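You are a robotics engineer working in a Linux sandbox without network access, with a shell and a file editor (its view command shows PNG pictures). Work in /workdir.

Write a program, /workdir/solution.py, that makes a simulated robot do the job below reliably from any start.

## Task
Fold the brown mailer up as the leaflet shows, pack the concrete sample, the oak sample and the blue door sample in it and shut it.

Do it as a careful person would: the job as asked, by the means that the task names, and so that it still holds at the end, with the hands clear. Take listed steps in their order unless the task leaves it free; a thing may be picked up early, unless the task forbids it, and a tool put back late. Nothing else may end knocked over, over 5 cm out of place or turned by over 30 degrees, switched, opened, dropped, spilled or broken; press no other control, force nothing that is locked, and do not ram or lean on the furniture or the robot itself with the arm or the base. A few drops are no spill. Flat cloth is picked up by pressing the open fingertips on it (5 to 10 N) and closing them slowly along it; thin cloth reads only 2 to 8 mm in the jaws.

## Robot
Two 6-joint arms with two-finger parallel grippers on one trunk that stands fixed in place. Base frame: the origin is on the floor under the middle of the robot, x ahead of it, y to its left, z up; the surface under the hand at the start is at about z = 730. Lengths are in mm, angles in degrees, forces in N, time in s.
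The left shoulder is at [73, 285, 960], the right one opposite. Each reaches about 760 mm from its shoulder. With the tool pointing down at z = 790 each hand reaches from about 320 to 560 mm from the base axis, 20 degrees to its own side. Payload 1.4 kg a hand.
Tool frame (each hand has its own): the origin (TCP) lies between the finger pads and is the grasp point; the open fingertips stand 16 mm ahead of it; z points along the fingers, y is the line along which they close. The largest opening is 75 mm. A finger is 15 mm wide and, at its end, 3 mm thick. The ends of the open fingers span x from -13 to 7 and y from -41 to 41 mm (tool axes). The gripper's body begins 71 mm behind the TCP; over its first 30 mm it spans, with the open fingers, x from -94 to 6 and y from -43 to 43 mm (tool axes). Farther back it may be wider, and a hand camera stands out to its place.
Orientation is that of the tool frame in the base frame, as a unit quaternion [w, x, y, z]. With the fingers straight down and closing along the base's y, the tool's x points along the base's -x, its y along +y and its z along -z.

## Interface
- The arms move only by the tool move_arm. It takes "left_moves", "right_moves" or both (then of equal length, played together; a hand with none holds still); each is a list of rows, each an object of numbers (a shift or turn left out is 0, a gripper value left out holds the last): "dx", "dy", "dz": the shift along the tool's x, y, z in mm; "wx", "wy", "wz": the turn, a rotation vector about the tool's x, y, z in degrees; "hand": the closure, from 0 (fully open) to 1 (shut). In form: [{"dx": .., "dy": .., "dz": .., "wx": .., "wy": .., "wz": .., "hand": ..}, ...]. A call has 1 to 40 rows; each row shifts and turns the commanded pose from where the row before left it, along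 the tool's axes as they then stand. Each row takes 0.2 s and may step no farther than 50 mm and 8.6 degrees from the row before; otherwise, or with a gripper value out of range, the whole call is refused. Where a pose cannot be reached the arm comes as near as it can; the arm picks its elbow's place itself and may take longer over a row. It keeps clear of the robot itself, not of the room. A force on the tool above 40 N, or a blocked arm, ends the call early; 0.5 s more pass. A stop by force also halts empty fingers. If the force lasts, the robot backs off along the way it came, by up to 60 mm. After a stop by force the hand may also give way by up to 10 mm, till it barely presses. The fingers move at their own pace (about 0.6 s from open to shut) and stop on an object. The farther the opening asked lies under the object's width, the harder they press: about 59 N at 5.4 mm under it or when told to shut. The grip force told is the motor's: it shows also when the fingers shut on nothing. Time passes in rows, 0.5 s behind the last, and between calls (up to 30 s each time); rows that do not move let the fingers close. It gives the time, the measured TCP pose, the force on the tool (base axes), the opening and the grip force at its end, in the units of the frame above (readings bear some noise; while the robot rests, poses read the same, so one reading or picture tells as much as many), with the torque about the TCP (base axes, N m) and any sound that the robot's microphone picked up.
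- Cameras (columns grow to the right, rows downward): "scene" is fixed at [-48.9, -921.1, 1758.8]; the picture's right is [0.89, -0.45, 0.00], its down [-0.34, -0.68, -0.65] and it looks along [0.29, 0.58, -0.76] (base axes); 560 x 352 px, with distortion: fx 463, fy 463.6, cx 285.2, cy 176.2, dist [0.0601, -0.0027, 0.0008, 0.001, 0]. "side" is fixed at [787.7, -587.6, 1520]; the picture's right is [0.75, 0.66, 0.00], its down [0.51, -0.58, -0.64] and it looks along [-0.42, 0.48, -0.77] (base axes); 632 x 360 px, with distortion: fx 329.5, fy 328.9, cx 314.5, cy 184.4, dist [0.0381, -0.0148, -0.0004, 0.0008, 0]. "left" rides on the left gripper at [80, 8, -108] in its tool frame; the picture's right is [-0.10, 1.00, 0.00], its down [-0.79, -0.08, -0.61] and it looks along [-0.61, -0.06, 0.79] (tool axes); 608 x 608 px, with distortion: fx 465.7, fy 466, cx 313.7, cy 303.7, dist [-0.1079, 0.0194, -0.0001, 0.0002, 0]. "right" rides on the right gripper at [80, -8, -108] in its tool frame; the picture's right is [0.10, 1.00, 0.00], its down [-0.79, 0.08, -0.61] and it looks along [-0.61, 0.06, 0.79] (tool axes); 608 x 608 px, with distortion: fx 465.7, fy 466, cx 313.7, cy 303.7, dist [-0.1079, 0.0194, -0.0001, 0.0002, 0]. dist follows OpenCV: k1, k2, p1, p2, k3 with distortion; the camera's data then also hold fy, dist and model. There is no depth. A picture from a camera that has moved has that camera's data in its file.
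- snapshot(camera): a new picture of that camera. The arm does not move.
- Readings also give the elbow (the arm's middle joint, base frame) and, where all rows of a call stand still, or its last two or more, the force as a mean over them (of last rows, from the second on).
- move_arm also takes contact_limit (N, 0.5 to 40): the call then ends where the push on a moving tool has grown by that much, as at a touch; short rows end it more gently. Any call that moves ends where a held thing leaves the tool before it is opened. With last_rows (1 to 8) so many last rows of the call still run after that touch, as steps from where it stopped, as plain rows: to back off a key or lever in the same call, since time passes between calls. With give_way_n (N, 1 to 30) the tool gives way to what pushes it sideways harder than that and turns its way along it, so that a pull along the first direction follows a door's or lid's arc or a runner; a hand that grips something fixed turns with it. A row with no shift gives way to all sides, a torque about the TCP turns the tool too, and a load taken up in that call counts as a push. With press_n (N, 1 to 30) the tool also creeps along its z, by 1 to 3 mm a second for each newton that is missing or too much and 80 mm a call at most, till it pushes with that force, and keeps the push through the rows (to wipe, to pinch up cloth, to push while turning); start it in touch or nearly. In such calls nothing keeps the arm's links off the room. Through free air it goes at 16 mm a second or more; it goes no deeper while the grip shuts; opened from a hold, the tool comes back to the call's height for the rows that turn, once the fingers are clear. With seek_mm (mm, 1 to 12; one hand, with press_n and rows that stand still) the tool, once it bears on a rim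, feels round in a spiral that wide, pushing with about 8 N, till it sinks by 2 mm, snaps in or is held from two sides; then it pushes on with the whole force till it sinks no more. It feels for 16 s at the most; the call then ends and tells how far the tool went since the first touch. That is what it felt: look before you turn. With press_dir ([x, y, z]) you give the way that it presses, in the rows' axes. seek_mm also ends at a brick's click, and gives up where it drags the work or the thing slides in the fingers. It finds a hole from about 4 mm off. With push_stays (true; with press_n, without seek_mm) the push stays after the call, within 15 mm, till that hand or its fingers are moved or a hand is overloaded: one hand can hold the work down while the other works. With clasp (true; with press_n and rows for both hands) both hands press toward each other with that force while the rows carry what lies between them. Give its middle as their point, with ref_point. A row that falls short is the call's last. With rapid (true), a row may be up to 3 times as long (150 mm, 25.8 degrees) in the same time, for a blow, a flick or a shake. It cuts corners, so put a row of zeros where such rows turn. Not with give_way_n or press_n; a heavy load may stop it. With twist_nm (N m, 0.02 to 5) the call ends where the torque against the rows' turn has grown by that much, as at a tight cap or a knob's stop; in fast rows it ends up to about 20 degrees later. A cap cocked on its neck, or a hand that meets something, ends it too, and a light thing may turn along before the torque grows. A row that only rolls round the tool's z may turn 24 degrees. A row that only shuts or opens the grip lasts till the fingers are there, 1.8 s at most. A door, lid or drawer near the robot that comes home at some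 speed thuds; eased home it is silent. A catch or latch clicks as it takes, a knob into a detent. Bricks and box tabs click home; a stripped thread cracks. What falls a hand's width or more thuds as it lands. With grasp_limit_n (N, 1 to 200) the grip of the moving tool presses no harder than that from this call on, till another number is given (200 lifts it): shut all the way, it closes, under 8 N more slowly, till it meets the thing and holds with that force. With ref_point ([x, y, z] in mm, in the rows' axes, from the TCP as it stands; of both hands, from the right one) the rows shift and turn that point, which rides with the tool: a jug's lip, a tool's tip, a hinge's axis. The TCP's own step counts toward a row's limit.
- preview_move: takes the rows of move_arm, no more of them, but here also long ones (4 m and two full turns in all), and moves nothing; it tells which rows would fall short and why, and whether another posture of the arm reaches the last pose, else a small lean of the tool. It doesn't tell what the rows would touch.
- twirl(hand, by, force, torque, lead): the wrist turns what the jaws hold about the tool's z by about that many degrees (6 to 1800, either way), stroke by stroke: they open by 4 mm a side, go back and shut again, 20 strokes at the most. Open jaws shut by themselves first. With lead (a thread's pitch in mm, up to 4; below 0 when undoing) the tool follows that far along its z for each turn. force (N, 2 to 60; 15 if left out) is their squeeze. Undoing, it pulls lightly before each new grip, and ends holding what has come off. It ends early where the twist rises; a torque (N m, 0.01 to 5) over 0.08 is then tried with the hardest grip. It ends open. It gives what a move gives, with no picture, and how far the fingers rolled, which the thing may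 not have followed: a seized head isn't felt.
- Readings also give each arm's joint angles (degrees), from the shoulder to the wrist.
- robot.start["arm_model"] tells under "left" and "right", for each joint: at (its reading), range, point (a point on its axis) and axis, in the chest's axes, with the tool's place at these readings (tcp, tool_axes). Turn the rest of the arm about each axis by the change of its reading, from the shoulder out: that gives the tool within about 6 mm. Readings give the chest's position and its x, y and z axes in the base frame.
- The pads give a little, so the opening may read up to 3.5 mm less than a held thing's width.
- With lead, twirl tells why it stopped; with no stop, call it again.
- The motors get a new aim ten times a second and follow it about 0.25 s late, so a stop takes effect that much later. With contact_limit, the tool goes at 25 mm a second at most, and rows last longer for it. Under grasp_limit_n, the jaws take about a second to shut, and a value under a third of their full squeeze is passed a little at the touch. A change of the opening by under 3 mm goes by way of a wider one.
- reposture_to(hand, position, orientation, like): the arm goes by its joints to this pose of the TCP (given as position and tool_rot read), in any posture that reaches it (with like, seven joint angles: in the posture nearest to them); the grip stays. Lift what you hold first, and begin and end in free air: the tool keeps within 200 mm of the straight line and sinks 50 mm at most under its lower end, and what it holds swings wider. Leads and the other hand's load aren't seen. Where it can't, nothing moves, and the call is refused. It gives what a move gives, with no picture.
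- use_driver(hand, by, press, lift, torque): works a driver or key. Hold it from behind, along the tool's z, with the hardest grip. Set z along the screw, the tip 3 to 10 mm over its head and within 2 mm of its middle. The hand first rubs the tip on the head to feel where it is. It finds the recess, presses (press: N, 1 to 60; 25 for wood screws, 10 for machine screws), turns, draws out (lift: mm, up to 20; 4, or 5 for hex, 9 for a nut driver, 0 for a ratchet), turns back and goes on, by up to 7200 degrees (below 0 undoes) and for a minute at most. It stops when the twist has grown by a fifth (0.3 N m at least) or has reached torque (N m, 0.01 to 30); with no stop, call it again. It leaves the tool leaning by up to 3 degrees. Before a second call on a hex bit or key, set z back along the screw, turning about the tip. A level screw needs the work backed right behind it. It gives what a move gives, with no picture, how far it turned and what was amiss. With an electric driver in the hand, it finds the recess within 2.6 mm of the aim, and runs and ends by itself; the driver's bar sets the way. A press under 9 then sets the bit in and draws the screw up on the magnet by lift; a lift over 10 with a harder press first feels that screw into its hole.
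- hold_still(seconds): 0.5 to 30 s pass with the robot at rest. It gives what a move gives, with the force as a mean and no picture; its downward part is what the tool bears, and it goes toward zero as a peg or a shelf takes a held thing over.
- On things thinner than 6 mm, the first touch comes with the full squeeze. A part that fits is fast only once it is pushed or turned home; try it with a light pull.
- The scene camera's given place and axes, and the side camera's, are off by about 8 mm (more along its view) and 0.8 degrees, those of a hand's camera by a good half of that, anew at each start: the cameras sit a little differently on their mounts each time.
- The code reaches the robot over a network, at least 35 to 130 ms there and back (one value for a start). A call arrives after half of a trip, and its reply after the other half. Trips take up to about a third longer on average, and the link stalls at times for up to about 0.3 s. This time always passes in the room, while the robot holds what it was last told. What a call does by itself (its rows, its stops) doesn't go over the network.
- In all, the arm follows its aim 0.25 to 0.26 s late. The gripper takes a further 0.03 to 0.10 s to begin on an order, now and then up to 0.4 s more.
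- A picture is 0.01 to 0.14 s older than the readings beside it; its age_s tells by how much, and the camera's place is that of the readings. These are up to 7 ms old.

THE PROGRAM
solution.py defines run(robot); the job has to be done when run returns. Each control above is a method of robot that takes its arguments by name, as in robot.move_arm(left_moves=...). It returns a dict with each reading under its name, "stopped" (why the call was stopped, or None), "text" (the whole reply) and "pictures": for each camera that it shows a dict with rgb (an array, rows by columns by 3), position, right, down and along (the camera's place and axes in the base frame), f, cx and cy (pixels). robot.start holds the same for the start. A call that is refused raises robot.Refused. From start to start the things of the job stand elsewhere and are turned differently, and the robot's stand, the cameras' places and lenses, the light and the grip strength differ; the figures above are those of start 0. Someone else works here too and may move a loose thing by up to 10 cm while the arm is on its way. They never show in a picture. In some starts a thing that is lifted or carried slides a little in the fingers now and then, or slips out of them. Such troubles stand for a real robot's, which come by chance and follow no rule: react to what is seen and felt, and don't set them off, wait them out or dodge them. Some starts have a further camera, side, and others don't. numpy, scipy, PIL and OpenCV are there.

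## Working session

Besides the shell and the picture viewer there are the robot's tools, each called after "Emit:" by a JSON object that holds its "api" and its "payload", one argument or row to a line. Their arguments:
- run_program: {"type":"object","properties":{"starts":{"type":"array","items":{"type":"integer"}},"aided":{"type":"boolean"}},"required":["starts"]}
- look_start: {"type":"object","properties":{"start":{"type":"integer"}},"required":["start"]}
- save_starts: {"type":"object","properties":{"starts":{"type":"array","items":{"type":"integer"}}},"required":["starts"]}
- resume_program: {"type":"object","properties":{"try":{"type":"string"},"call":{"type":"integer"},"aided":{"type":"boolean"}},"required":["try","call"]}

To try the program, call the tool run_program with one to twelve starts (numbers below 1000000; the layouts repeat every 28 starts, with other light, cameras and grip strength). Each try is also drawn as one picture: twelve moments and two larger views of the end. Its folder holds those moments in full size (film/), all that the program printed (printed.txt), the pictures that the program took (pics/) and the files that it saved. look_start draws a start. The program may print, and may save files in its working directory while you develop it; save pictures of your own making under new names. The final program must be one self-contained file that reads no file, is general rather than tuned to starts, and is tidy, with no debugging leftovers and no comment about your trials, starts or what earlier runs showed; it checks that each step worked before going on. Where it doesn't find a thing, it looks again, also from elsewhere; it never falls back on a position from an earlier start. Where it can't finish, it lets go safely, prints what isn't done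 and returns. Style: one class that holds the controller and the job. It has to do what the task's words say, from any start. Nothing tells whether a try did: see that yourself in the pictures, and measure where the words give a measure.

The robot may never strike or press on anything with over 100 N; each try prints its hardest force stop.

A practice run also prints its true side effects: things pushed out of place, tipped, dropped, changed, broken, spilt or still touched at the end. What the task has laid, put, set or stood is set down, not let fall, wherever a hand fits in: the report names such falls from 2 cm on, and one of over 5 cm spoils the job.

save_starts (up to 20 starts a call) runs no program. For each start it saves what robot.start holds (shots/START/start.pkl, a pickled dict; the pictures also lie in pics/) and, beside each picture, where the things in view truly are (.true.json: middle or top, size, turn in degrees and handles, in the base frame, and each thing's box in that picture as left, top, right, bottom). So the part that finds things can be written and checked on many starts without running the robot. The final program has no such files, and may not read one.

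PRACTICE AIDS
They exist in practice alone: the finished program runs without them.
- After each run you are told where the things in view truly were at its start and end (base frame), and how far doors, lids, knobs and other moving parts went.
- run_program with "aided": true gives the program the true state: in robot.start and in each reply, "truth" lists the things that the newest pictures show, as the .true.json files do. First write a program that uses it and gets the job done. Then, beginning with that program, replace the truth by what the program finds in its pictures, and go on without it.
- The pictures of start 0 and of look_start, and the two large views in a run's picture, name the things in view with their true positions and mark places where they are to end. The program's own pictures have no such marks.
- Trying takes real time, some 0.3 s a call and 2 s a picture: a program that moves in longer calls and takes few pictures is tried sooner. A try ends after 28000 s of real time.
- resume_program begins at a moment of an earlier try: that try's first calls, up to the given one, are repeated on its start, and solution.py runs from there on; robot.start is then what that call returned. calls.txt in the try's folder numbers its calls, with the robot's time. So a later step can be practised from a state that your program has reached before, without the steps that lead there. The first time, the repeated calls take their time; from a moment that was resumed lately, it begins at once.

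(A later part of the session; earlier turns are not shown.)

```bash
cd /workdir/dev && sed -n 1,290p job.py
```

```text
TIP_CORNERS = np.array([[x, s * y, z] for x, y, z in ((6.5, 2.5, 0), (-3, 2.5, 0), (-12, 3.5, -5)) for s in (1, -1)])
NO_PUSH = np.zeros(3)
SHUT, OPEN = 1.0, 0.0
OTHER = {"left": "right", "right": "left"}
SIGN = {"left": 1, "right": -1}
# An ear's sweep: its angle, the angle that its wall gives way to, and the hand's lean for each ear.
EAR_SWEEP = ((0, 78), (25, 82), (55, 84), (75, 83), (95, 81), (125, 76), (148, 73), (166, 72))
EAR_LEANS = {
    "right back ear": [(-24, 40, 165), (0, 42, 150), (16, 40, 135), (24, 34, 120), (32, 32, 120), (40, 32, 120),
                       (46, 30, 120), (48, 28, 120)],
    "left back ear": [(-24, -48, 165), (0, -50, 180), (24, -56, 180), (44, -55, 180), (48, -42, 165), (42, -34, 140),
                      (40, -36, 120), (34, -32, 108)],
    "right front ear": [(24, 24, 105), (20, 20, 105), (14, 16, 105), (10, 16, 105), (8, 16, 105), (4, 16, 105),
                        (2, 16, 105), (0, 16, 105)],
}
EAR_LEANS["left front ear"] = [(x, -y, 360 - camera) for x, y, camera in EAR_LEANS["right front ear"]]
# A wing's sweep: its angle, how far out the fingertips touch it, and the hand's lean along and across the box.
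WING_SWEEP = ((0, 47, 6, -42), (25, 48, 6, -40), (50, 49, 6, -34), (75, 48, 10, -28), (100, 46, 16, -26),
              (125, 46, 26, -26), (150, 46, 40, -26), (174, 46, 48, -30))
SETTLE = 5.0


def raised(pose, by):
    return pose[0] + by * EZ, pose[1], NO_PUSH


def face_point(panel, xy, folds, lean, gap=0.0):
    """Where the shut fingertips stand when they touch a panel's outer face at a place."""
    turn, shift = panel_frames(folds)[panel]
    normal = turn[:, 2]
    return turn @ [*xy, 0] + shift - normal * ((TIP_CORNERS @ leaning(*lean).T @ normal).max() + gap)


class Job(Controller):
    # ---- strokes in the blank's frame
    def at(self, point, lean, push=NO_PUSH, pad=NO_PUSH):
        turn, shift = box_frame(self.box)
        tool = turn @ leaning(*lean)
        return turn @ point + shift - tool @ pad, tool, turn @ push

    def tip_pose(self, hand):
        tcp, tool = true_forward(self.arms[hand], self.aim[hand] - self.lean[hand])[:2]
        return tcp + tool @ TIP, tool

    def stroke(self, hand, way, grip=None, step=12.0, **options):
        return self.play({hand: self.tip_path(hand, way, step)}, {hand: grip}, **options)

    def route(self, hand, goal):
        """Joint postures that lead to a posture, clear of the card, the robot and the room."""
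        arm, start = self.arms[hand], self.aim[hand]
        card = card_points(self.box, self.folds)
        card = np.c_[card, np.zeros(len(card))][card[:, 2] > TABLE + 6]
        other = np.vstack(arm_balls(self.arms[OTHER[hand]], self.aim[OTHER[hand]] - self.lean[OTHER[hand]])) + [0, 0, 0, 12]
        things = np.vstack([card, other])

        def room(q):
            fingers, fore, upper = arm_balls(arm, q)
            balls = np.vstack([fingers, fore])
            x, y, z, radius = balls.T
            return np.r_[gaps(balls, things), gaps(fingers, upper), z - radius - TABLE - 18,
                         np.hypot(np.maximum(x - 163, 0), np.maximum(np.abs(z - 835) - 32, 0)) - radius,
                         np.maximum(z - 960, np.minimum(250 - y, 640 - x)) - radius]

        wanted = np.minimum(np.minimum(room(start), room(goal)) - 2, 20)

        def judge(vias):
            knots, crowding, length = [start, *vias, goal], 0.0, 0.0
            for a, b in zip(knots, knots[1:]):
                span = np.abs((b - a) * [1.5, 1.5, 1.3, 1, 0.7, 0.4]).max()
                length += np.linalg.norm(b - a)
                for u in np.linspace(1, 0, int(span / 5) + 1, endpoint=False):
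                    crowding += np.maximum(wanted - room(a + (b - a) * u), 0).max() ** 2
            return crowding + 0.1 * length, crowding

        def higher(q, by):
            tcp, tool = true_forward(arm, q)[:2]
            return inverse(arm, tcp + by * EZ, tool, q, steps=8)[0]

        cost, crowding, vias = *judge([]), []
        if crowding > 15:
            options = [[higher(start, a), higher(goal, b)] for a, b in ((60, 60), (160, 60), (60, 160), (200, 200))]
            cost, crowding, vias = min(((*judge(v), v) for v in options), key=lambda option: option[0])
        chance = np.random.default_rng(0)
        for k in range(250):
            if crowding <= 15:
                break
            shake = chance.normal(0, chance.choice([3, 8, 20]), (2, 6)) * (chance.random((2, 1)) < 0.7)
            trial = list(np.clip(vias + shake, arm["range"][:, 0] + 4, arm["range"][:, 1] - 4))
            verdict = judge(trial)
            if verdict[0] < cost:
                (cost, crowding), vias = verdict, trial
        if vias: print("route", hand, k, round(crowding))
        knots = [start, *vias, goal]
        return [q for a, b in zip(knots, knots[1:]) for q in self.joint_path(hand, b, a)]

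    def fly(self, hand, pose, grip=None):
        goal, miss = self.solve(hand, *pose[:2], self.arms[hand]["at"])
        if miss > 3: print("MISS fly", hand, pose[0], miss, goal)
        return self.play({hand: self.route(hand, goal)}, {hand: grip})

    def rise(self, hand, by=70.0):
        tip, tool = self.tip_pose(hand)
        return self.tip_path(hand, [(tip, tool, NO_PUSH), (tip - 8 * tool[:, 2], tool, NO_PUSH),
                                    (tip - by * tool[:, 2], tool, NO_PUSH)])

    def lift_off(self, hands, by=70.0):
        self.play({hand: self.rise(hand, by) for hand in hands})

    def park(self, hands=HANDS):
        for hand in hands:
            self.fly(hand, (np.array([300, 300 if hand == "left" else -330, 990.0]), leaning(0, 0, 180)), SHUT)

    def upright(self, hand, point):
        """An orientation that reaches a point well: leaning outward the farther away it is."""
        out = point[:2] - self.arms[hand]["point"][0][:2]
        tilt = np.radians(np.clip((np.linalg.norm(out) - 370) / 7, 0, 38))
        return tool_axes([*(unit(out) * np.sin(tilt)), -np.cos(tilt)], [*-out, 0])

    def set_down(self, poses, force, above=60.0):
        """Put fingertips on places and press."""
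        for hand, (tip, tool) in poses.items():
            self.fly(hand, (tip - above * tool[:, 2], tool), SHUT)
        self.play({h: self.tip_path(h, [(tip - 10 * tool[:, 2], tool, NO_PUSH)])
                   + self.tip_path(h, [(tip, tool, NO_PUSH), (tip, tool, -force * EZ)], 6)
                   for h, (tip, tool) in poses.items()})

    def hold(self, hand, xy, lean, force=14.0, above=60.0):
        self.set_down({hand: self.at([*xy, CARD + 2], lean)[:2]}, force, above)

    def drag(self, tracks, force=6.0):
        """Press fingertips on things and slide them along these tracks."""
        self.set_down({h: (track[0], self.upright(h, track[0])) for h, track in tracks.items()}, force)
        paths = {}
        for hand, track in tracks.items():
            track = np.vstack([track, track[-1] + 9 * unit(track[-1] - track[-2] + 1e-6)])
            way = [(b, self.upright(hand, b), force * (0.4 * unit(b - a + 1e-6) - EZ)) for a, b in zip(track, track[1:])]
            paths[hand] = self.tip_path(hand, way + [(*way[-1][:2], -force * EZ)], 40)
        self.play(paths)
        for hand in tracks: self.note('dragged', hand)
        self.lift_off(tracks, 50)

    def slide_blank(self, goal):
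        spots = np.array([[x, y, CARD + 2] for x in range(-120, 311, 20) for y in range(-240, 241, 20)
                          if all(any(cv2.pointPolygonTest(p["outline"].astype(np.float32), (x + dx, y + dy), True) > -3
                                     for p in PANELS.values()) for dx in (-12, 12) for dy in (-12, 12))], float)
        for _ in range(8):
            self.look()
            left = np.r_[goal[:2] - self.box[:2], wrap(goal[2] - self.box[2])]
            if np.linalg.norm(left[:2]) < 15 and abs(left[2]) < 5:
                return
            count = int(max(np.linalg.norm(left[:2]) / 12, abs(left[2]) / 3)) + 3
            frames = [box_frame(self.box + left * u) for u in np.linspace(0, 1, count)]
            tracks = np.array([spots @ turn.T + shift for turn, shift in frames])
            ease = {}
            for hand in HANDS:
                reach = np.linalg.norm(tracks[..., :2] - self.arms[hand]["point"][0][:2], axis=2)
                ease[hand] = np.minimum(np.minimum(590 - reach, reach - 240), tracks[..., 0] - self.table_edge - 15)
            apart = tracks[:, :, None, :2] - tracks[:, None, :, :2]
            both = np.minimum(np.minimum(ease["left"][:, :, None], ease["right"][:, None]),
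                              np.minimum(apart[..., 1] - 110, np.linalg.norm(apart, axis=3) - 190))
            both = np.minimum.accumulate(both)
            steps = int((both.max((1, 2)) > 0).sum())
            i, j = np.unravel_index(both[steps - 1].argmax(), both.shape[1:])
            print("slide", self.box, steps, count, spots[i], spots[j], both[steps - 1].max())
            self.drag({"left": tracks[:steps, i], "right": tracks[:steps, j]})

    # ---- folding
    def peel(self, hand, hinge, outward, length, camera, top, force, sideways=0.0, start=0.0):
        """Raise a flap by the friction of one open finger's pad against its edge, and ease it back.

        The second finger stays low and keeps the panel behind the crease down. The other hand holds the blank
        and pushes back."""
        hinge, outward, holder = np.array([*hinge, 2.0]), np.array([*outward, 0.0]), OTHER[hand]
        held, weight = self.tip_pose(holder), self.push[holder]
        lower = min(length * np.sin(np.radians(start)), 5.0)

        def pose(angle, push, beyond=0.0, above=0.0, up=0.0):
            radial = outward * np.cos(np.radians(angle)) + EZ * np.sin(np.radians(angle))
            tilt = np.degrees(np.arcsin((7 - 0.88 * length * radial[2]) / 75))
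            lean = (*(-tilt * outward + sideways * cross(EZ, outward))[:2], camera)
            tool = leaning(*lean)
            pad = np.array([2 - np.clip(30 * tool[2, 0], -4.5, 4.5), 37.5 * np.sign(tool[:, 1] @ outward), -lower])
            return self.at(hinge + (length + beyond) * radial + above * EZ, lean, up * EZ - push * radial, pad)

        def braced(way, step):
            paths = {hand: [], holder: []}
            for knot in way:
                path, before = self.tip_path(hand, [knot], step), self.aim[holder]
                after = self.tip_path(holder, [(*held, weight - 0.4 * knot[2] * [1, 1, 0])])[-1]
                paths[hand] += path
                paths[holder] += list(np.linspace(before, after, len(path) + 1)[1:])
            self.play(paths)

        down = 4.0 if start < 5 else 0.0
        self.fly(hand, pose(start, 0, 10, 50), OPEN)
        self.stroke(hand, [pose(start, 0, 5, 7)], step=25)
        braced([pose(start, 0, 4, -1), pose(start, 0, 4, -1.5, -down), pose(start, force / 2, 0, -1.5, -down),
                pose(start, force, 0, -1.5, -down * 0.75)], 3)
        self.snote("in", hand)
        braced([pose(angle, force, up=2) for angle in np.linspace(start, top, 6)[1:]], 4)
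        self.snote("arc", hand)
        braced([pose(top * 0.75, force * 0.8), pose(top / 2, force * 0.6), pose(top / 2, 0, 3)], 6)
        self.stroke(hand, [pose(top / 2, 0, 14), pose(top / 2, 0, 20, 40)], step=20)
        self.snote("off", hand)

    def loosen(self, hand, flap, *how, **options):
        """Peel a flap till it rests high enough for the fingertips to get under it."""
        for _ in range(5):
            self.look()
            if self.folds[flap] > 11.5:
                return
            self.peel(hand, *how, start=max(self.folds[flap], 0), **options)

    def follow(self, hand, knots, step=12.0):
        """Carry the shut fingertips over places on panels: (panel, place, crease angles, lean)."""
        self.stroke(hand, [self.at(face_point(*knot), knot[3]) for knot in knots], SHUT, step)
        self.note("follow %s" % knots[-1][2].get(knots[-1][0]), hand)

    def slip_under(self, hand, edge, outward, lean, depth=12.0):
        """Bring the shut fingertips, just over the table, under a flap's raised edge."""
        edge, outward = np.array([*edge, -(TIP_CORNERS @ leaning(*lean).T)[:, 2].min()]), np.array([*outward, 0.0])
        self.fly(hand, self.at(edge + 30 * outward + 45 * EZ, lean), SHUT)
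        self.stroke(hand, [self.at(edge + 14 * outward + 8 * EZ, lean)], step=20)
        self.stroke(hand, [self.at(edge + 8 * outward + EZ, lean), self.at(edge - depth * outward + EZ, lean)], step=6)
        self.note("under", hand)

    def loosen_tuck(self):
        self.look()
        self.hold("left", (-10, 0), (40, 20, 270), 22)
        self.loosen("right", "tuck", (254, 30), (1, 0), 65.7, 270, 42, 12)
        self.lift_off(["left"])

    def raise_front(self):
        self.look()
        self.hold("right", (30, -45), (-40, 15, 255), 22)
        self.loosen("left", "front", (-61.5, -45), (-1, 0), 72.8, 270, 40, 15, sideways=-22)

        def knots(rows):
            return [("front", (-121, -45), dict(front=angle), (lean, 5, 270)) for angle, lean in rows]

        self.slip_under("left", (-132, -45), (-1, 0), (48, 5, 270))
        self.follow("left", knots([(30, 48), (50, 48)]))
        self.follow("left", knots([(70, 48), (90, 48)]))
        self.follow("left", knots([(110, 45), (125, 42), (140, 42), (148, 42)]))
        self.stroke("left", [self.at(face_point(*knots([(148, 42)])[0]), (42, 5, 270), 10 * unit([1, 0, -1.4]))])
        self.wait(SETTLE); self.snote("pressed", "left")
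        self.follow("left", knots([(125, 42), (105, 45), (85, 45), (60, 45)]))
        self.lift_off(HANDS)

    def raise_back(self):
        self.look()
        self.hold("left", (-30, 215), (53, 10, 255), 22, 45)
        low, middle, high = (-42, 38, 245), (-32, 30, 250), (-20, 18, 255)

        def knots(rows):
            return [("tuck", (298, -35), dict(back=back, lid=lid, tuck=tuck), lean) for back, lid, tuck, lean in rows]

        self.slip_under("right", (317, -35), (1, 0), low)
        self.follow("right", knots([(3, 3, 26, low), (22, 14, 25, low), (40, 16, 24, middle)]), 18)
        self.follow("right", knots([(60, 17, 24, middle), (78, 17, 24, high), (94, 17, 24, high), (108, 17, 24, high)]), 18)
        self.follow("right", knots([(120, 18, 24, high), (135, 18, 24, high)]), 18)
        self.follow("right", knots([(143, 18, 23, high)]), 18)
        self.wait(SETTLE); self.snote("pressed", "right")
        self.follow("right", knots([(135, 12, 18, high), (120, 10, 17, high), (105, 8, 17, high), (95, 6, 17, high),
                                    (80, 3, 17, high), (64, 0, 17, middle)]), 25)
        self.lift_off(["left"], 45)

    def carry(self, goal):
        """Draw the box to a pose by its front wall."""
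        self.look()
        turn, shift = panel_frames(dict(front=87))["front"]
        tool = tool_axes(turn @ rot(EZ, 22) @ EX, -EY)
        tip = turn @ [-104, -28, HINGE_Z] + shift

        def pose(box, back=0.0, up=0.0):
            turn, shift = box_frame(box)
            return turn @ (tip - back * tool[:, 2]) + shift + up * EZ, turn @ tool, NO_PUSH

        self.fly("right", pose(self.box, 75), 0.35)
        self.stroke("right", [pose(self.box)], step=20)
        self.stroke("right", [pose(self.box)], SHUT)
        self.note("pinched", "right")
        self.stroke("right", [pose(self.box + (goal - self.box) * u, up=1.5) for u in np.linspace(0, 1, 12)], step=15)
        self.box = goal
        self.stroke("right", [pose(goal)] * 2)
        self.stroke("right", [pose(goal)], 0.35)
        self.note("carried", "right")
        self.lift_off(["right"])
```

```bash
cd /workdir/dev && sed -n 290,541p job.py
```

```text
        self.lift_off(["right"])

    def fold_ear(self, side, wall):
        self.look()
        ear, holder, y = f"{side} {wall} ear", OTHER[side], SIGN[side]
        self.hold(holder, (-5, -150 * y), (5, 10 * y, 180 - 60 * y), 22)
        leans = EAR_LEANS[ear]
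        place = (85.5 if wall == "back" else -85.5, 146 * y)
        sweep = [(min(self.folds[ear], 0), self.folds[wall]), *EAR_SWEEP[1:]]
        knots = [(ear, place, {ear: angle, wall: given}, lean) for (angle, given), lean in zip(sweep, leans)]
        ready = face_point(*knots[0], gap=9)
        self.fly(side, self.at(ready + [0, 45 * y, 30], leans[0]), SHUT)
        self.stroke(side, [self.at(ready + [0, 25 * y, 5], leans[0]), self.at(ready, leans[0])])
        self.note("ready", side)
        self.follow(side, knots[:3])
        self.follow(side, knots[3:5])
        self.follow(side, knots[5:])
        self.wait(SETTLE)
        self.follow(side, knots[-2:3:-1])
        self.stroke(side, [self.at(face_point(*knots[4], gap=12), leans[4])])
        self.lift_off(HANDS)

    def glide(self, hand, knots, step=9.0):
        """Pass through poses while the jaws go to these openings: (pose, opening)."""
        path, grips = [], []
        for pose, opening in knots:
            part = self.tip_path(hand, [pose], step)
            stages = np.clip(int(abs(opening - self.opening[hand]) / 3.3), 1, len(part))
            share = np.ceil(np.arange(1, len(part) + 1) * stages / len(part)) / stages
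            grips += list(1 - (self.opening[hand] + (opening - self.opening[hand]) * share) / 75)
            path, self.opening[hand] = path + part, opening
        self.play({hand: path}, {hand: grips})

    def fork(self, side, outer, top, inner, reach, force, x, lean, tilt, outside):
        """The pose in which the leading finger's tip lies on an inner wall while the other finger trails outside."""
        y = SIGN[side]
        lean = (lean, -y * tilt, 180)
        folds = {side + " outer": outer, side + " top": top, side + " inner": inner}
        touch = face_point(side + " inner", (x, (183.3 + reach) * y), folds, lean, gap=-1.0)
        across = leaning(*lean)[:, 1]
        opening = max(outside - touch[1] * y, 0) / across[1]
        push = force * panel_frames(folds)[side + " inner"][0][:, 2]
        return self.at(touch + across * y * opening / 2, lean, push), opening

    def loosen_side(self, side):
        self.look()
        y = SIGN[side]
        self.hold(OTHER[side], (-25, -150 * y), (10, 10 * y, 180 - 20 * y), 22)
        for _ in range(4):
            self.look()
            turn, shift = panel_frames(self.folds)[side + " inner"]
            height = (turn @ [0, 252.9 * y, 0] + shift)[2]
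            print("edge height", height)
            if height > 13.5:
                break
            self.peel(side, (-26, 179.8 * y), (0, y), 73.1, 180, 40, 13, -14 * y,
                      np.degrees(np.arcsin(max(height, 0) / 73.1)))
        self.lift_off([OTHER[side]])

    def grip_ear(self, side):
        """Pinch a back ear, and with it stand the back wall upright and press the box down."""
        self.look()
        ear, wall = side + " back ear", self.folds["back"]

        def pose(angle, back=0.0, push=NO_PUSH):
            turn, shift = panel_frames({"back": angle, ear: 90})[ear]
            lean = (angle - 42, 0, 180)
            return self.at(turn @ [101, 133 * SIGN[side], HINGE_Z] + shift - back * leaning(*lean)[:, 2], lean, push)

        self.fly(side, pose(wall, 80), 0.3)
        self.stroke(side, [pose(wall)], step=20)
        self.stroke(side, [pose(wall)], SHUT)
        self.snote("pinched", side)
        self.stroke(side, [pose(angle) for angle in np.linspace(wall, 90, 5)] + [pose(91, push=-22 * EZ)])
        self.snote("upright", side)

    def tip_lid_back(self, hand):
        """Bend the lid back a little, out of the hands' way."""
        lean = (62, -5 * SIGN[hand], 180)

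        def pose(angle, back=0.0):
            turn, shift = panel_frames(dict(back=89, lid=angle))["lid"]
            return self.at(turn @ [202, 35 * SIGN[hand], 6 + back] + shift, lean)

        self.fly(hand, pose(12, 45), SHUT)
        self.stroke(hand, [pose(12), pose(-10), pose(-36)])
        self.wait(2); self.snote("lid", hand)
        self.stroke(hand, [pose(-10), pose(0, 45)], step=20)

    def roll_over(self, side):
        y = SIGN[side]
        self.slip_under(side, (0, 249 * y), (0, y), (20, -48 * y, 180))
        self.opening = {side: 0}
        for rows in (((3, 8, 14, 56, 0, 0, 20, 48, 0), (25, 9, 18, 56, 0, 4, 30, 48, 0), (50, 9, 20, 48, 1, 8, 38, 48, 0)),
                     ((72, 8, 18, 34, 2, 10, 42, 46, 0), (88, 8, 18, 26, 2, 12, 42, 44, 104)),
                     ((90, 25, 22, 26, 4, 12, 42, 42, 110), (90, 52, 24, 30, 4, 12, 42, 38, 105)),
                     ((90, 78, 26, 36, 4, 12, 40, 30, 101), (90, 88, 36, 42, 3, 12, 40, 20, 102)),
                     ((90, 90, 55, 48, 1, 12, 40, 8, 104), (90, 90, 70, 52, 0, 12, 40, 0, 108))):
            self.glide(side, [self.fork(side, *row) for row in rows], 6)
            self.snote("fork %s w%.0f g%.0f" % (rows[-1][:3], self.now[side + "_grip_width"], self.now[side + "_grasp_force"]), side)

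    def astride(self, side, z, force=0.0):
        return self.at([10, 99.5 * SIGN[side], z], (40, 0, 180), -force * EZ)

    def lock(self, side):
        """Squeeze the roll till its tabs stand over their slots, and ease the grip so that they drop in."""
        self.stroke(side, [self.astride(side, 26)], step=6)
        self.stroke(side, [self.astride(side, 26)], SHUT)
        self.snote("shut", side)
        self.stroke(side, [self.astride(side, 20, 3)] * 4, SHUT, grasp_limit_n=5)
        self.snote("eased w%.1f g%.0f" % (self.now[side + "_grip_width"], self.now[side + "_grasp_force"]), side)
        self.stroke(side, [self.astride(side, 20)] * 4, 1 - 11 / 75)
        self.snote("11", side)

    def brace(self, side):
        self.stroke(side, [self.astride(side, 21)] * 4, SHUT, grasp_limit_n=22)
        self.stroke(side, [self.astride(side, 20, 16)])
        self.snote("braced w%.1f g%.0f" % (self.now[side + "_grip_width"], self.now[side + "_grasp_force"]), side)

    def let_go(self, hand, grip=0.6):
        self.stroke(hand, [(*self.tip_pose(hand), NO_PUSH)])
        self.stroke(hand, [(*self.tip_pose(hand), NO_PUSH)], grip, grasp_limit_n=200)
        self.lift_off([hand], 95)

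    # ---- packing
    def grasp(self, place, heading, lean, z):
        """The pose of the fingertips round a sample that lies lengthwise along a heading."""
        turn = rot(EZ, heading)
        return np.array([*place[:2], z + 6.5]) + turn @ [4, 0, 0], turn @ leaning(lean, 0, 180), NO_PUSH

    def ease(self, hand, pose):
        """How far, in degrees, the joints stay from their limits in a pose."""
        q, miss = self.solve(hand, *pose[:2], self.arms[hand]["at"])
        limits = self.arms[hand]["range"]
        return min((q - limits[:, 0]).min(), (limits[:, 1] - q).min(), q[2] - 25) - miss

    def pick(self, hand, sample, lean):
        pose = max((self.grasp(sample, sample[2] + turn, lean, TABLE) for turn in (0, 180)),
                   key=lambda pose: self.ease(hand, pose))
        print("pick", sample, round(self.ease(hand, pose)))
        self.fly(hand, raised(pose, 60), 0.08)
        self.stroke(hand, [raised(pose, 14)], step=25)
        self.stroke(hand, [pose], step=8)
        self.stroke(hand, [pose], SHUT, grasp_limit_n=200)
        self.note("gripped w%.1f" % self.now[hand + "_grip_width"], hand)
        self.stroke(hand, [raised(pose, 125)], step=25, carrying=True)

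    def pack(self, hand, name, y):
        lean = 28
        self.pick(hand, self.find_sample(name), lean)
        turn, shift = box_frame(self.box)
        pose = self.grasp(turn @ [-5, y, 0] + shift, self.box[2], lean, TABLE + CARD)
        self.fly(hand, raised(pose, 115))
        self.stroke(hand, [raised(pose, 60), raised(pose, 12)], step=20, carrying=True)
        self.stroke(hand, [pose, (*pose[:2], -2 * EZ)], step=5, carrying=True)
        self.note("down w%.1f" % self.now[hand + "_grip_width"], hand)
        self.stroke(hand, [pose] * 2, 1 - 56 / 75)
        self.stroke(hand, [raised(pose, 30), raised(pose, 110)], step=20)
        self.note("put", hand)

    def spread(self, hand):
        """Part the two samples in the box with the backs of the fingers."""
        pose = self.at([-1, 0, 11], (28, 0, 180))
        self.stroke(hand, [raised(pose, 100)], 0.9, step=20)
        self.stroke(hand, [raised(pose, 20), pose], step=15)
        self.opening = {hand: 7.5}
        self.glide(hand, [(pose, width) for width in (25, 35, 43, 51, 59, 66)])
        self.stroke(hand, [pose], 0.3)
        self.stroke(hand, [raised(pose, 110)], step=25)

    # ---- shutting
    def tuck_grip(self, hand, lid, lean, back=0.0, behind=0.0, force=0.0):
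        """The pose in which the jaws hold the tuck flap, with the lid and the flap at these angles from upright."""
        turn, shift = panel_frames(dict(back=88, lid=lid + 2, tuck=lean - lid))["tuck"]
        return self.at(turn @ [290 + back, 64 * SIGN[hand], HINGE_Z - behind] + shift,
                       (lean, 0, 180 - 90 * SIGN[hand]), -force * EZ)

    def grip_tuck(self, hand):
        """Pinch the tuck flap, which holds the lid and presses the box down."""
        self.look()
        lid = self.folds["back"] + self.folds["lid"] - 90
        behind = 33 * np.sin(np.radians(26 - lid - self.folds["tuck"]))
        self.fly(hand, self.tuck_grip(hand, lid, 26, 55, behind), OPEN)
        self.stroke(hand, [self.tuck_grip(hand, lid, 26, 0, behind)], step=15)
        self.snote("round", hand)
        self.opening = {hand: 75}
        self.glide(hand, [(self.tuck_grip(hand, lid, 26), 14)], 4)
        self.stroke(hand, [self.tuck_grip(hand, lid, 26)], SHUT)
        self.snote("pinched", hand)
        self.stroke(hand, [self.tuck_grip(hand, lid, 26, force=6), self.tuck_grip(hand, -14, 26, force=8)])
        self.snote("tuck", hand)

    def fold_wing(self, side):
        y, wing = SIGN[side], side + " wing"
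        knots = [(wing, (202, (92.5 + reach) * y), {"back": 88, "lid": -12, wing: angle}, (x, across * y, 180 + 60 * y))
                 for angle, reach, x, across in WING_SWEEP]
        ready = face_point(*knots[0], gap=18)
        self.fly(side, self.at(ready + [0, 40 * y, 20], knots[0][3]), SHUT)
        self.stroke(side, [self.at(ready, knots[0][3])])
        self.note("ready", side)
        self.follow(side, knots[:3])
        self.follow(side, knots[3:5])
        self.follow(side, knots[5:])
        self.stroke(side, [self.at(face_point(*knots[-1]), knots[-1][3], 4 * EX)])
        self.wait(SETTLE); self.snote("dwell", side)
        self.follow(side, knots[-2:2:-1])
        self.lift_off([side])
        self.snote("wing", side)

    def bend_tuck(self, hand):
        self.stroke(hand, [self.tuck_grip(hand, -18, 50, force=3), self.tuck_grip(hand, -26, 76)])
        self.wait(3); self.snote("bent", hand)
        self.stroke(hand, [self.tuck_grip(hand, -12, 56, force=3), self.tuck_grip(hand, 24, 78, force=5)])
        self.wait(2); self.snote("forward", hand)
        self.stroke(hand, [self.tuck_grip(hand, 8, 62, force=2)])
        self.let_go(hand)
        self.snote("free", hand)

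    def clasp_lid(self, hand, lid, tuck, reach, lean, slack):
        """The pose in which one fingertip lies on the tuck flap while the other trails over the lid."""
        frames = panel_frames(dict(back=89, lid=lid, tuck=tuck))
        across = rot(EY, -lean) @ EX
        touch = frames["tuck"][0] @ [254 + reach, 0, 0] + frames["tuck"][1]
        crease = frames["lid"][0] @ [254, 0, 0] + frames["lid"][1]
        normal = frames["lid"][0][:, 2]
        opening = min(max((crease - touch) @ normal / (across @ normal), (crease - touch) @ across) + slack, 75)
        return self.at(touch + across * opening / 2, (lean, 0, 180 - 90 * SIGN[hand])), opening

    def on_lid(self, hand, lid, force=0.0):
        """The pose in which the trailing finger of the open hand lies on the lid."""
        turn, shift = panel_frames(dict(back=89, lid=lid))["lid"]
        return self.at(turn @ [214, 0, 0] + shift - rot(EY, -12) @ [39, 0, 0], (12, 0, 180 - 90 * SIGN[hand]), -force * EZ)

    def shut_lid(self, hand):
        self.look()
        lid, tuck = self.folds["back"] + self.folds["lid"] - 89, self.folds["tuck"]
        start, opening = self.clasp_lid(hand, lid, tuck, 44, 20, 25)
        self.fly(hand, raised(start, 35), 1 - opening / 75)
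        self.opening = {hand: opening}
        self.stroke(hand, [raised(start, 8), start])
        self.snote("on", hand)
        for row in ((20, 68, 42, 20, 20), (35, 88, 40, 20, 14), (45, 106, 38, 22, 6), (53, 116, 36, 24, 2),
                    (61, 116, 35, 24, 1), (69, 116, 34, 24, 0)):
            self.glide(hand, [self.clasp_lid(hand, *row)], 6)
            self.snote("clasp %s w%.0f" % (row[:2], self.now[hand + "_grip_width"]), hand)
        self.glide(hand, [(self.on_lid(hand, 71), 75)], 5)
        self.snote("opened", hand)
        self.stroke(hand, [self.on_lid(hand, 90), self.on_lid(hand, 91, 12)], step=6)
        self.wait(SETTLE)
        self.snote("down", hand)
        self.stroke(hand, [self.on_lid(hand, 88), raised(self.on_lid(hand, 90), 60)])
        self.snote("shut", hand)
```

```bash
cd /workdir/dev && cat geo.py off.py; cat ../runs/054_start17/printed.txt | cut -c1-170; ls ../runs/054_start17/ ../runs/054_start17/film
```

```text
import os
exec(open('/workdir/dev/core.py').read()); exec(open('/workdir/dev/model.py').read())
from scipy.ndimage import distance_transform_edt
np.set_printoptions(suppress=True,linewidth=220,precision=1)
G0=np.array([-140.,-110,-290]); RES=2.0; GN=(135,111,180)
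def hand_occ(w):
    x,y,z=np.meshgrid(*[G0[i]+RES*np.arange(GN[i]) for i in range(3)],indexing='ij'); s=-z; ay=abs(y)
    back=np.interp(s,[0,5,56,58,77],[-3,-12,-50,-90,-94]); th=np.interp(s,[0,28,66,77],[3,6.3,22,24])
    o=(s>=0)&(s<=77)&(x<=6.5)&(x>=back)&(ay>=w/2-0.5)&(ay<=w/2+th)
    o|=(s>=77)&(s<=112)&(x<=6.5)&(x>=-94)&(ay<=np.where(s<87,50,45))
    o|=(s>=110)&(s<=290)&((x+44)**2+y**2<=np.where(s<200,30,42)**2)
    o|=(abs(s-132)<=7)&(x>-44)&(x<85)&(ay<=12)
    o|=((x-86)**2+(s-131)**2+np.maximum(ay-8,0)**2<=18**2)
    return o
_S={}
def hand_sdf(w):
    if w not in _S:
        f=f'/tmp/sdf{w}.npy'
        if not os.path.exists(f):
            o=hand_occ(w); np.save(f,((distance_transform_edt(~o)-distance_transform_edt(o)+np.where(o,.5,-.5))*RES).astype(np.float32))
        _S[w]=np.load(f)
    return _S[w]
def sdf(loc,w=0):
    S=hand_sdf(w); i=np.rint((loc-G0.astype(np.float32))/RES).astype(np.int32); j=np.clip(i,0,np.array(GN)-1)
    return S[j[...,0],j[...,1],j[...,2]]+np.abs(i-j).max(-1)*RES
def hand_pts(w=0,n=500):
    S=hand_sdf(w); i=np.argwhere((S<0)&(S>-1.5)); P=G0+RES*i
    keep=[np.argmax(P[:,2])]; d=np.linalg.norm(P-P[keep[0]],axis=1)
    for _ in range(n): keep.append(np.argmax(d)); d=np.minimum(d,np.linalg.norm(P-P[keep[-1]],axis=1))
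    return P[keep]
HP={}
def hp(w):
    if w not in HP: HP[w]=hand_pts(w)
    return HP[w]
def fast_ik(hand,tip,T):
    """tip (...,3), T (...,3,3) world -> q, margin (deg; reach counted as elbow margin)"""
    z,x=T[...,2],T[...,0]; W=tip-(166.3+16)*z-44*x-np.array([60,300 if hand=='left' else -300,960.])
    az=np.arctan2(W[...,1],W[...,0]); r=np.stack([np.cos(az),np.sin(az),0*az],-1); t=np.stack([-np.sin(az),np.cos(az),0*az],-1)
    yaw=np.arcsin(np.clip((z*t).sum(-1),-1,1)); psi=np.arctan2(-z[...,2],(z*r).sum(-1))
    x0=-np.sin(psi)[...,None]*r-np.cos(psi)[...,None]*EZ; roll=np.arctan2((cross(x0,x)*z).sum(-1),(x0*x).sum(-1))
    R=np.hypot(W[...,0],W[...,1])-20-74*np.cos(psi); H=W[...,2]+74*np.sin(psi); D=np.hypot(R,H); a,b=264.,252.24
    c=(a*a+b*b-D*D)/(2*a*b); inner=np.degrees(np.arccos(np.clip(c,-1,1))); q3=90+(103.76-inner)
    q2=np.degrees(np.arctan2(R,H)-np.arccos(np.clip((a*a+D*D-b*b)/(2*a*D),-1,1)))
    q=np.stack([np.degrees(az),q2,q3,np.degrees(psi)-q2-q3+90,90+np.degrees(yaw),np.degrees(roll)],-1)
    m=np.minimum(q-[-148,-88,2,-88,2,-118],[148,118,175,88,178,118]-q)
    m[...,2]=np.minimum(m[...,2],(a+b-D)*0.8)
    return q,m.min(-1)
def tools(hx,hy,phi):
    z=np.stack([np.tan(np.radians(hx)),np.tan(np.radians(hy)),-np.ones_like(hx,float)],-1); z=z/np.linalg.norm(z,axis=-1,keepdims=True)
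    v=np.stack([np.cos(np.radians(phi)),np.sin(np.radians(phi)),0*phi],-1)
    x=v-(z-EZ)*((z*v).sum(-1)/(1-z[...,2]))[...,None]
    return np.stack([x,cross(z,x),z],-1)
def sample_panel(o,step=7):
    P=[]
    for a,b in zip(o,np.roll(o,-1,0)): P+=list(a+(b-a)*np.linspace(0,1,int(np.linalg.norm(b-a)/4)+2)[:-1,None])
    lo,hi=o.min(0),o.max(0)
    for x in np.arange(lo[0]+step/2,hi[0],step):
        for y in np.arange(lo[1]+step/2,hi[1],step):
            if cv2.pointPolygonTest(o.astype(np.float32),(float(x),float(y)),True)>2: P.append([x,y])
    return np.c_[P,np.full(len(P),1.5)]
PP={k:sample_panel(p['outline'],9) for k,p in PANELS.items()}
VARY=[]
def card_pts(ang):
    P,N=card_pts1(ang)
    for ch,names in VARY+ang.get('vary',[]):
        p,n=card_pts1({**ang,**ch}); k=np.isin(n,names); P,N=np.vstack([P,p[k]]),np.r_[N,n[k]]
    return P,N
def card_pts1(ang):
    F=panel_frames(ang); return np.vstack([PP[k]@F[k][0].T+F[k][1] for k in PP]),np.concatenate([[k]*len(PP[k]) for k in PP])
TIPS=np.array([[x,y*sg,z] for x,y,z in ((6.5,2.5,0),(-3,2.5,0),(-12,3.5,-5)) for sg in (1,-1)])
STEEP=[0.08]
def touch(panel,xy,ang,T,gap=0,face=-1):
    """tip centre so that the shut tip touches the panel's outer (face -1) side"""
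    R,t=panel_frames(ang)[panel]; n=-face*R[:,2]; c=R@np.array([*xy,0 if face<0 else 3])+t
    o=np.einsum('...ij,kj->...ki',T,TIPS); p=c-n*((o@n).max(-1)+gap)[...,None]
    return p+np.where(T[...,2]@n<STEEP[0],5000.,0)[...,None] if T.ndim>2 else p
def clearance(tip,T,pts,w=0,smin=14):
    """worst shortfall against the wanted clearance; tip (N,3), T (N,3,3)"""
    out=np.empty(len(tip)); arg=np.empty(len(tip),int); near=np.linalg.norm(pts-tip.mean(0),axis=1)<300; idx=np.nonzero(near)[0]; P=pts[near].astype(np.float32)
    if not len(P): return np.full(len(tip),99.),np.zeros(len(tip),int)
    for k in range(0,len(tip),300):
        loc=np.matmul(P[None]-tip[k:k+300,None].astype(np.float32),T[k:k+300].astype(np.float32))
        d=sdf(loc,w)-1.5; s=np.linalg.norm(loc,axis=-1); d=np.where(s<smin,50,d-np.clip(0.08*(s-25),-1,7))
        out[k:k+300]=d.min(1); arg[k:k+300]=idx[d.argmin(1)]
    return out,arg
def table_gap(tip,T,w=0):
    H=hp(w); H=H[H[:,2]<-25]; return (tip[:,None,2]+T[:,2]@H.T-np.clip(0.12*(-H[:,2]-20),0,12)).min(1)
def world(pose,tip,T):
    R,t=box_frame(pose); return tip@R.T+t,R@T
def beam_gap(tipw,Tw,w=0):
    H=hp(w); P=tipw[:,None]+np.einsum('nij,kj->nki',Tw,H)
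    d=np.stack([P[...,0]-163,np.maximum(803-P[...,2],P[...,2]-867)],-1); return (np.linalg.norm(np.maximum(d,0),axis=-1)+np.minimum(d.max(-1),0)).min(1)-10
def plan(hand,poses,knots,other=None,grid=None,smooth=0.06,w=0,want=None,verbose=True):
    """knots: (tipfun(T), angles); DP over tool orientations"""
    hx,hy,ph=[a.ravel().astype(float) for a in np.meshgrid(*(grid or (np.arange(-50,51,10),np.arange(-50,51,10),np.arange(0,360,15))),indexing='ij')]
    T=tools(hx,hy,ph); C=[];info=[];I=[]
    for k,(f,ang,*rest) in enumerate(knots):
        tip=f(T)+np.zeros((len(T),3)); m=np.min([fast_ik(hand,*world(p,tip,T))[1] for p in poses],0); tg=table_gap(tip,T,w)
        i=np.nonzero((m>3)&(tg>-3))[0]; i=i[beam_gap(*world(poses[0],tip[i],T[i]),w)>0] if len(i) else i
        if not len(i): print('knot',k,'no pose',m.max()); return
        pts,names=card_pts(ang)
        if rest and rest[0]: keep=~np.isin(names,rest[0]); pts,names=pts[keep],names[keep]
        cl,arg=clearance(tip[i],T[i],pts,w); oc=np.full(len(i),99.) if other is None else clearance(tip[i],T[i],other,w)[0]-20
        cost=np.maximum(3-cl,0)**2*.3+np.maximum(-cl,0)*4+np.maximum(-oc,0)*2+np.maximum(14-m[i],0)**2*.1+np.maximum(2-tg[i],0)**2+0.001*(hx[i]**2+hy[i]**2)
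        b=np.argsort(cost)[:900]; I.append(i[b]); C.append(cost[b]); info.append((tip[i][b],m[i][b],cl[b],names[arg[b]],tg[i][b],oc[b],fast_ik(hand,*world(poses[0],tip[i][b],T[i][b]))[0]))
    acc=C[0]; back=[]
    for k in range(1,len(knots)):
        tr=T[I[k]].reshape(-1,9)@T[I[k-1]].reshape(-1,9).T; d=np.degrees(np.arccos(np.clip((tr-1)/2,-1,1)))
        d=d+1000*(abs(info[k][6][:,5,None]-info[k-1][6][None,:,5])>120)
        tot=acc[None]+smooth*d+smooth*0.05*d*d; back.append(tot.argmin(1)); acc=tot.min(1)+C[k]
    j=[acc.argmin()]
    for b in back[::-1]: j.append(b[j[-1]])
    j=j[::-1]
    if verbose:
        for k,a in enumerate(j):
            n=I[k][a]; t,m,cl,nm,tg,oc,q=[v[a] for v in info[k]]; print(k,t,(int(hx[n]),int(hy[n]),int(ph[n])),'m%.0f cl%.0f %s tg%.0f oc%.0f'%(m,cl,nm,tg,oc),np.round(q))
    print('cost %.1f'%acc.min()); return [(hx[I[k][a]],hy[I[k][a]],ph[I[k][a]]) for k,a in enumerate(j)]
def holder(tip,o,w=0):
    return hp(w)@tools(*map(np.array,o)).T+tip
def K(panel,xy,skip=None,face=-1,**a):
    a={k.replace('_',' ').replace('L','left').replace('R','right'):v for k,v in a.items()}
    return (lambda T:touch(panel,xy,a,T,face=face),a,skip)
def A(**a): return {k.replace('_',' ').replace('L','left').replace('R','right'):v for k,v in a.items()}
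def arm_pts(hand,pose,tip,T):
    """forearm surface points in the box frame"""
    tw,Tw=world(pose,tip,T); q=np.radians(fast_ik(hand,tw,Tw)[0]); base=np.array([60,300 if hand=='left' else -300,960.]); r=np.array([np.cos(q[0]),np.sin(q[0]),0])
    el=base+20*r+264*(np.sin(q[1])*r+np.cos(q[1])*EZ); W=tw-182.3*Tw[:,2]-44*Tw[:,0]; psi=q[3]+q[1]+q[2]-np.pi/2
    w4=W-74*(np.cos(psi)*r-np.sin(psi)*EZ); R,t=box_frame(pose)
    C=np.vstack([el+(w4-el)*np.linspace(0,1,10)[:,None],w4+(W-w4)*np.linspace(0,1,4)[:,None]]); return (C-t)@R
def chk(hand,poses,tip,o,ang,w=0,other=None,skip=None,tag=''):
    T=tools(*map(np.array,map(float,o))); tip=np.array(tip(T) if callable(tip) else tip,float)
    ik=[fast_ik(hand,*world(p,tip,T)) for p in poses]; pts,names=card_pts(ang)
    if skip: keep=~np.isin(names,skip); pts,names=pts[keep],names[keep]
    cl,arg=clearance(tip[None],T[None],pts,w); oc=99 if other is None else clearance(tip[None],T[None],other,w)[0][0]
    ac=min(np.linalg.norm(arm_pts(hand,p,tip,T)[:,None]-pts,axis=2).min()-42 for p in poses)
    print(tag,hand[0],tip,o,'m',np.round([m for q,m in ik]),'cl%.0f %s tg%.0f oc%.0f arm%.0f beam%.0f'%(cl[0],names[arg[0]],table_gap(tip[None],T[None],w)[0],oc,ac,beam_gap(*world(poses[0],tip[None],T[None]),w)[0]),np.round(ik[0][0]))
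    return hp(w)@T.T+tip
def static(hand,poses,tip,states,other=None,w=0,n=6,skip=('floor',),grid=None,extra=None):
    hx,hy,ph=[a.ravel().astype(float) for a in np.meshgrid(*(grid or (np.arange(-50,51,10),np.arange(-50,51,10),np.arange(0,360,15))),indexing='ij')]
    T=tools(hx,hy,ph); tp=(tip(T) if callable(tip) else np.array(tip,float))+np.zeros((len(T),3)); m=np.min([fast_ik(hand,*world(p,tp,T))[1] for p in poses],0); tg=table_gap(tp,T,w)
    i=np.nonzero((m>3)&(tg>-3))[0]; i=i[np.min([beam_gap(*world(p,tp[i],T[i]),w) for p in poses],0)>0] if len(i) else i
    if not len(i): print('none',m.max()); return
    pts=np.vstack([p[~np.isin(nm,skip)] for p,nm in map(card_pts,states)]); pts=np.unique(np.round(pts/3),axis=0)*3
    cl=clearance(tp[i],T[i],pts,w)[0]; oc=np.full(len(i),99.) if other is None else clearance(tp[i],T[i],other,w)[0]
    cost=np.maximum(8-cl,0)**2*.3+np.maximum(-cl,0)*4+np.maximum(30-oc,0)**2*.1+np.maximum(16-m[i],0)**2*.1+np.maximum(2-tg[i],0)**2+0.001*(hx[i]**2+hy[i]**2)
    for k in np.argsort(cost)[:n]: j=i[k]; print('  ',tp[j],(int(hx[j]),int(hy[j]),int(ph[j])),'m%.0f cl%.0f tg%.0f oc%.0f c%.1f'%(m[j],cl[k],tg[j],oc[k],cost[k]))
def peel_cloud(hand,P,hinge,outward,length,camera,ang,top=38,sideways=0,skip=None):
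    out=[]; o=np.array([*outward,0.])
    for a in (0,top):
        rad=o*np.cos(np.radians(a))+EZ*np.sin(np.radians(a)); lean=(*(-10*o+sideways*cross(EZ,o))[:2],camera); T=leaning(*lean)
        tip=np.array([*hinge,2.])+length*rad-T@np.array([2,37.5*np.sign(T[:,1]@o),0])
        c=chk(hand,P,tip,tuple(np.round(lean)),ang,w=75,skip=skip); piv=tip-185*T[:,2]
        out+=[c,(c-piv)@rot(unit(cross(T[:,2],-o)),12).T+piv-10*rad]
    return np.vstack(out)
def free_set(f,ang,skip=None,w=0,need=0,grid=None):
    hx,hy,ph=[a.ravel().astype(float) for a in np.meshgrid(*(grid or (np.arange(-50,51,10),np.arange(-50,51,10),np.arange(0,360,15))),indexing='ij')]
    T=tools(hx,hy,ph); tip=f(T)+np.zeros((len(T),3)); i=np.nonzero((abs(tip).max(1)<2000)&(table_gap(tip,T,w)>0))[0]
    pts,names=card_pts(ang)
    if skip: pts=pts[~np.isin(names,skip)]
    i=i[clearance(tip[i],T[i],pts,w)[0]>=need]; return tip[i],T[i]
def margin(hand,pose,S,w=0):
    if not len(S[0]): return -99
    tw,Tw=world(pose,*S); m=fast_ik(hand,tw,Tw)[1]; i=np.argsort(-m)[:40]
    return np.minimum(m[i],beam_gap(tw[i],Tw[i],w)).max()
def pose_map(hand,sets,xs=(360,400,440,480),ys=(-160,-100,-40),ths=(-60,-45,-30,-15,0,15,30,45),w=0):
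    M=np.array([[[min(margin(hand,(x,y,t),S,w) for S in sets) for t in ths] for x in xs] for y in ys]); return M
def show(M,xs=(360,400,440,480)):
    for j,x in enumerate(xs): print(x,' | '.join(' '.join('%3.0f'%max(v,-9) for v in M[i,j]) for i in range(len(M))))
import pickle,glob
exec(''.join(open('/workdir/dev/'+f).read() for f in ['core.py','model.py','ctl.py','job.py','devx.py']))
def load(run,name):
    d=Dev.__new__(Dev); d.__dict__.update(pickle.load(open(glob.glob('/workdir/runs/%s_*'%run)[0]+'/'+name+'.pkl','rb'))); return d
pinched t805 r(-64 -31 47) e(-0 -3 3) F(1 1 1) Rbe=0 Lbe=90 
carried t810 r(-64 -32 45) e(-1 -4 1) F(1 1 0) box(3 0 -2) tilt0 lid=-17 
DUMP packed t813 box(3 0 -2) tilt0 Rt=84 Rfe=90 front=87 Ri=96 Ro=90 lid=-17 back=86 Lt=82 Li=98 Lo=90 
round t816 r(108 -67 230) e(0 -3 4) F(-2 -2 -1) front=0 Lt=0 Li=0 Lo=0 tuck=12 
pinched t819 r(89 -68 221) e(-2 -4 2) F(-1 -1 1) box(9 -1 1) tilt0 tuck=37 lid=-8 Lt=82 front=87 
tuck t821 r(78 -67 221) e(0 -3 -2) F(4 0 8) box(9 -1 1) tilt0 tuck=33 lid=-4 
route left 0 0
ready t826 l(108 139 133) e(3 -0 -0) F(2 -0 0) box(9 -1 1) tilt0 Ro=0 Rfe=0 front=0 Lbe=90 Lo=90 Li=98 
follow 50 t828 l(59 134 143) e(10 4 -5) F(5 1 -0) box(9 -1 1) tilt0 Lw=36 
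follow 100 t830 l(38 96 144) e(3 4 -7) F(1 1 -1) box(9 -1 1) tilt0 Lw=91 lid=-3 Ri=0 front=87 
follow 174 t832 l(73 49 136) e(0 2 -6) F(-1 1 2) box(10 -1 0) tilt0 Lw=172 
dwell t838 l(77 51 137) e(5 4 -5) F(-3 0 -0) box(11 0 -1) tilt0  
follow 75 t840 l(42 114 148) e(5 1 -3) F(-3 0 -1) box(11 -1 0) tilt0 Lw=102 tuck=32 
wing t842 l(30 146 208) e(3 1 -4) F(0 0 -1) box(11 -1 0) tilt0 front=0 Ri=96 
DUMP wing1 t850 box(12 0 0) tilt0 Lw=102 Lt=82 tuck=17 lid=-11 Lo=90 Li=98 Lbe=90 back=86 front=87 
round t857 l(93 64 228) e(3 -0 -0) F(0 -0 1) Rt=84 
pinched t859 l(80 65 218) e(1 1 -4) F(-1 2 0) box(10 0 -1) tilt0 tuck=31 lid=-3 
tuck t861 l(80 64 216) e(3 -0 -7) F(2 0 8) box(10 0 -1) tilt0 tuck=33 lid=-4 
ready t865 r(105 -142 135) e(-0 -2 2) F(-0 -1 0) box(10 0 -1) tilt0 Li=0 Lo=0 front=0 Ro=90 Ri=96 Rfe=90 
follow 50 t867 r(56 -136 147) e(7 -6 -1) F(4 -2 -1) box(10 0 -1) tilt0 Rw=40 
follow 100 t868 r(35 -98 151) e(-0 -6 -0) F(1 -2 0) box(10 0 -1) tilt0 Rw=91 Lbe=0 front=87 
follow 174 t870 r(70 -50 143) e(-2 -3 1) F(-2 -1 1) box(10 0 -1) tilt0 Rw=167 
dwell t876 r(77 -53 146) e(4 -6 4) F(-2 -0 -0) box(10 0 0) tilt0 Rw=172 
follow 75 t879 r(39 -116 155) e(1 -4 4) F(-0 0 1) box(10 0 0) tilt0 Rw=101 front=0 Lbe=90 
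wing t881 r(28 -149 212) e(1 -4 -0) F(0 1 -2) box(10 0 0) tilt0 back=0 Li=98 
DUMP wing2 t885 box(10 0 0) tilt0 tuck=33 Lw=102 lid=-4 Lt=82 Rw=101 Lbe=90 Li=98 back=86 Lo=90 Rt=84 front=87 
bent t890 l(87 66 195) e(5 2 4) F(-0 -0 4) box(10 -1 0) tilt0 tuck=94 lid=-14 
forward t896 l(-15 64 186) e(5 -0 -5) F(0 1 3) box(7 -1 0) tilt0 tuck=50 lid=27 Li=97 back=91 
free t901 l(-62 64 251) e(6 -0 -3) F(-0 -0 -1) box(6 -2 0) tilt0 tuck=51 lid=8 
route left 0 0
DUMP bent t907 box(6 -2 0) tilt0 Rw=101 Rt=84 Rfe=90 tuck=51 Ro=90 
MISS fly right [ 505.4  -45.5 1003.1] 43.37379631861217 [ 37.4  51.3  26.1  86.5 102.8 -51.6]
MISS right [499. -50. 992.] 12.9 [ 37.  53.  25.  86. 103. -51.]
MISS right [502. -48. 984.] 25.8 [ 37.  54.  24.  86. 103. -51.]
MISS right [505. -45. 976.] 37.0 [ 37.  55.  24.  86. 103. -51.]
MISS right [505. -45. 968.] 25.1 [ 37.  57.  23.  86. 103. -51.]
on t912 r(96 -6 243) e(-1 -4 5) F(-0 0 1) Rfe=0 Ro=0 lid=8 Lw=102 back=91 Lt=82 Lbe=90 Ri=96 
clasp (20, 68) w60 t916 r(14 -4 205) e(4 -4 4) F(3 2 2) tuck=55 lid=23 Lbe=0 front=87 Li=97 Ro=90 
clasp (35, 88) w57 t918 r(-12 -5 168) e(-0 -5 5) F(1 2 4) tuck=77 lid=38 Ro=0 Rfe=90 
clasp (45, 106) w47 t920 r(-23 -7 141) e(-5 -7 4) F(-2 0 4) box(7 -1 1) tilt0 tuck=82 lid=50 
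clasp (53, 116) w41 t921 r(-26 -7 125) e(-4 -7 4) F(-2 -0 4) box(17 -0 1) tilt0 tuck=78 lid=58 Lw=101 
clasp (61, 116) w42 t923 r(-29 -6 112) e(-3 -6 4) F(0 0 3) box(20 -0 1) tilt0 tuck=75 lid=64 back=0 Ro=90 
clasp (69, 116) w45 t924 r(-30 -7 99) e(-3 -7 4) F(-0 -1 2) box(21 -0 1) tilt0 tuck=70 lid=71 front=86 
opened t926 r(-42 -3 101) e(7 -3 6) F(0 -1 1) box(21 -0 1) tilt0 tuck=53 lid=68 
down t934 r(-48 -5 74) e(7 -5 7) F(-3 -1 18) box(22 -0 1) tilt0 lid=83 Rw=106 Lw=107 
shut t936 r(-54 -5 130) e(1 -5 1) F(-0 -0 -1) box(21 -0 1) tilt0 tuck=52 lid=58 Rw=101 Lw=102 
later t947 box(21 -0 1) tilt0 tuck=52 lid=58 front=86 Rw=101 Lw=102 Rt=84 Lt=82 Rfe=90 Ri=96 Li=97 Ro=90 
DUMP shut t948 box(21 -0 1) tilt0 tuck=52 lid=58 front=86 Rw=101 Lw=101 Rt=84 Lt=82 Li=97 Ro=90 Lo=90 back=91 
../runs/054_start17/:
bent.pkl
calls.txt
film
film.png
packed.pkl
pics
printed.txt
shut.pkl
solution.py
wing1.pkl
wing2.pkl

../runs/054_start17/film:
00_713s.png
01_799s.png
02_821s.png
03_842s.png
04_859s.png
05_881s.png
06_901s.png
07_912s.png
08_920s.png
09_923s.png
10_934s.png
11_948s.png
```

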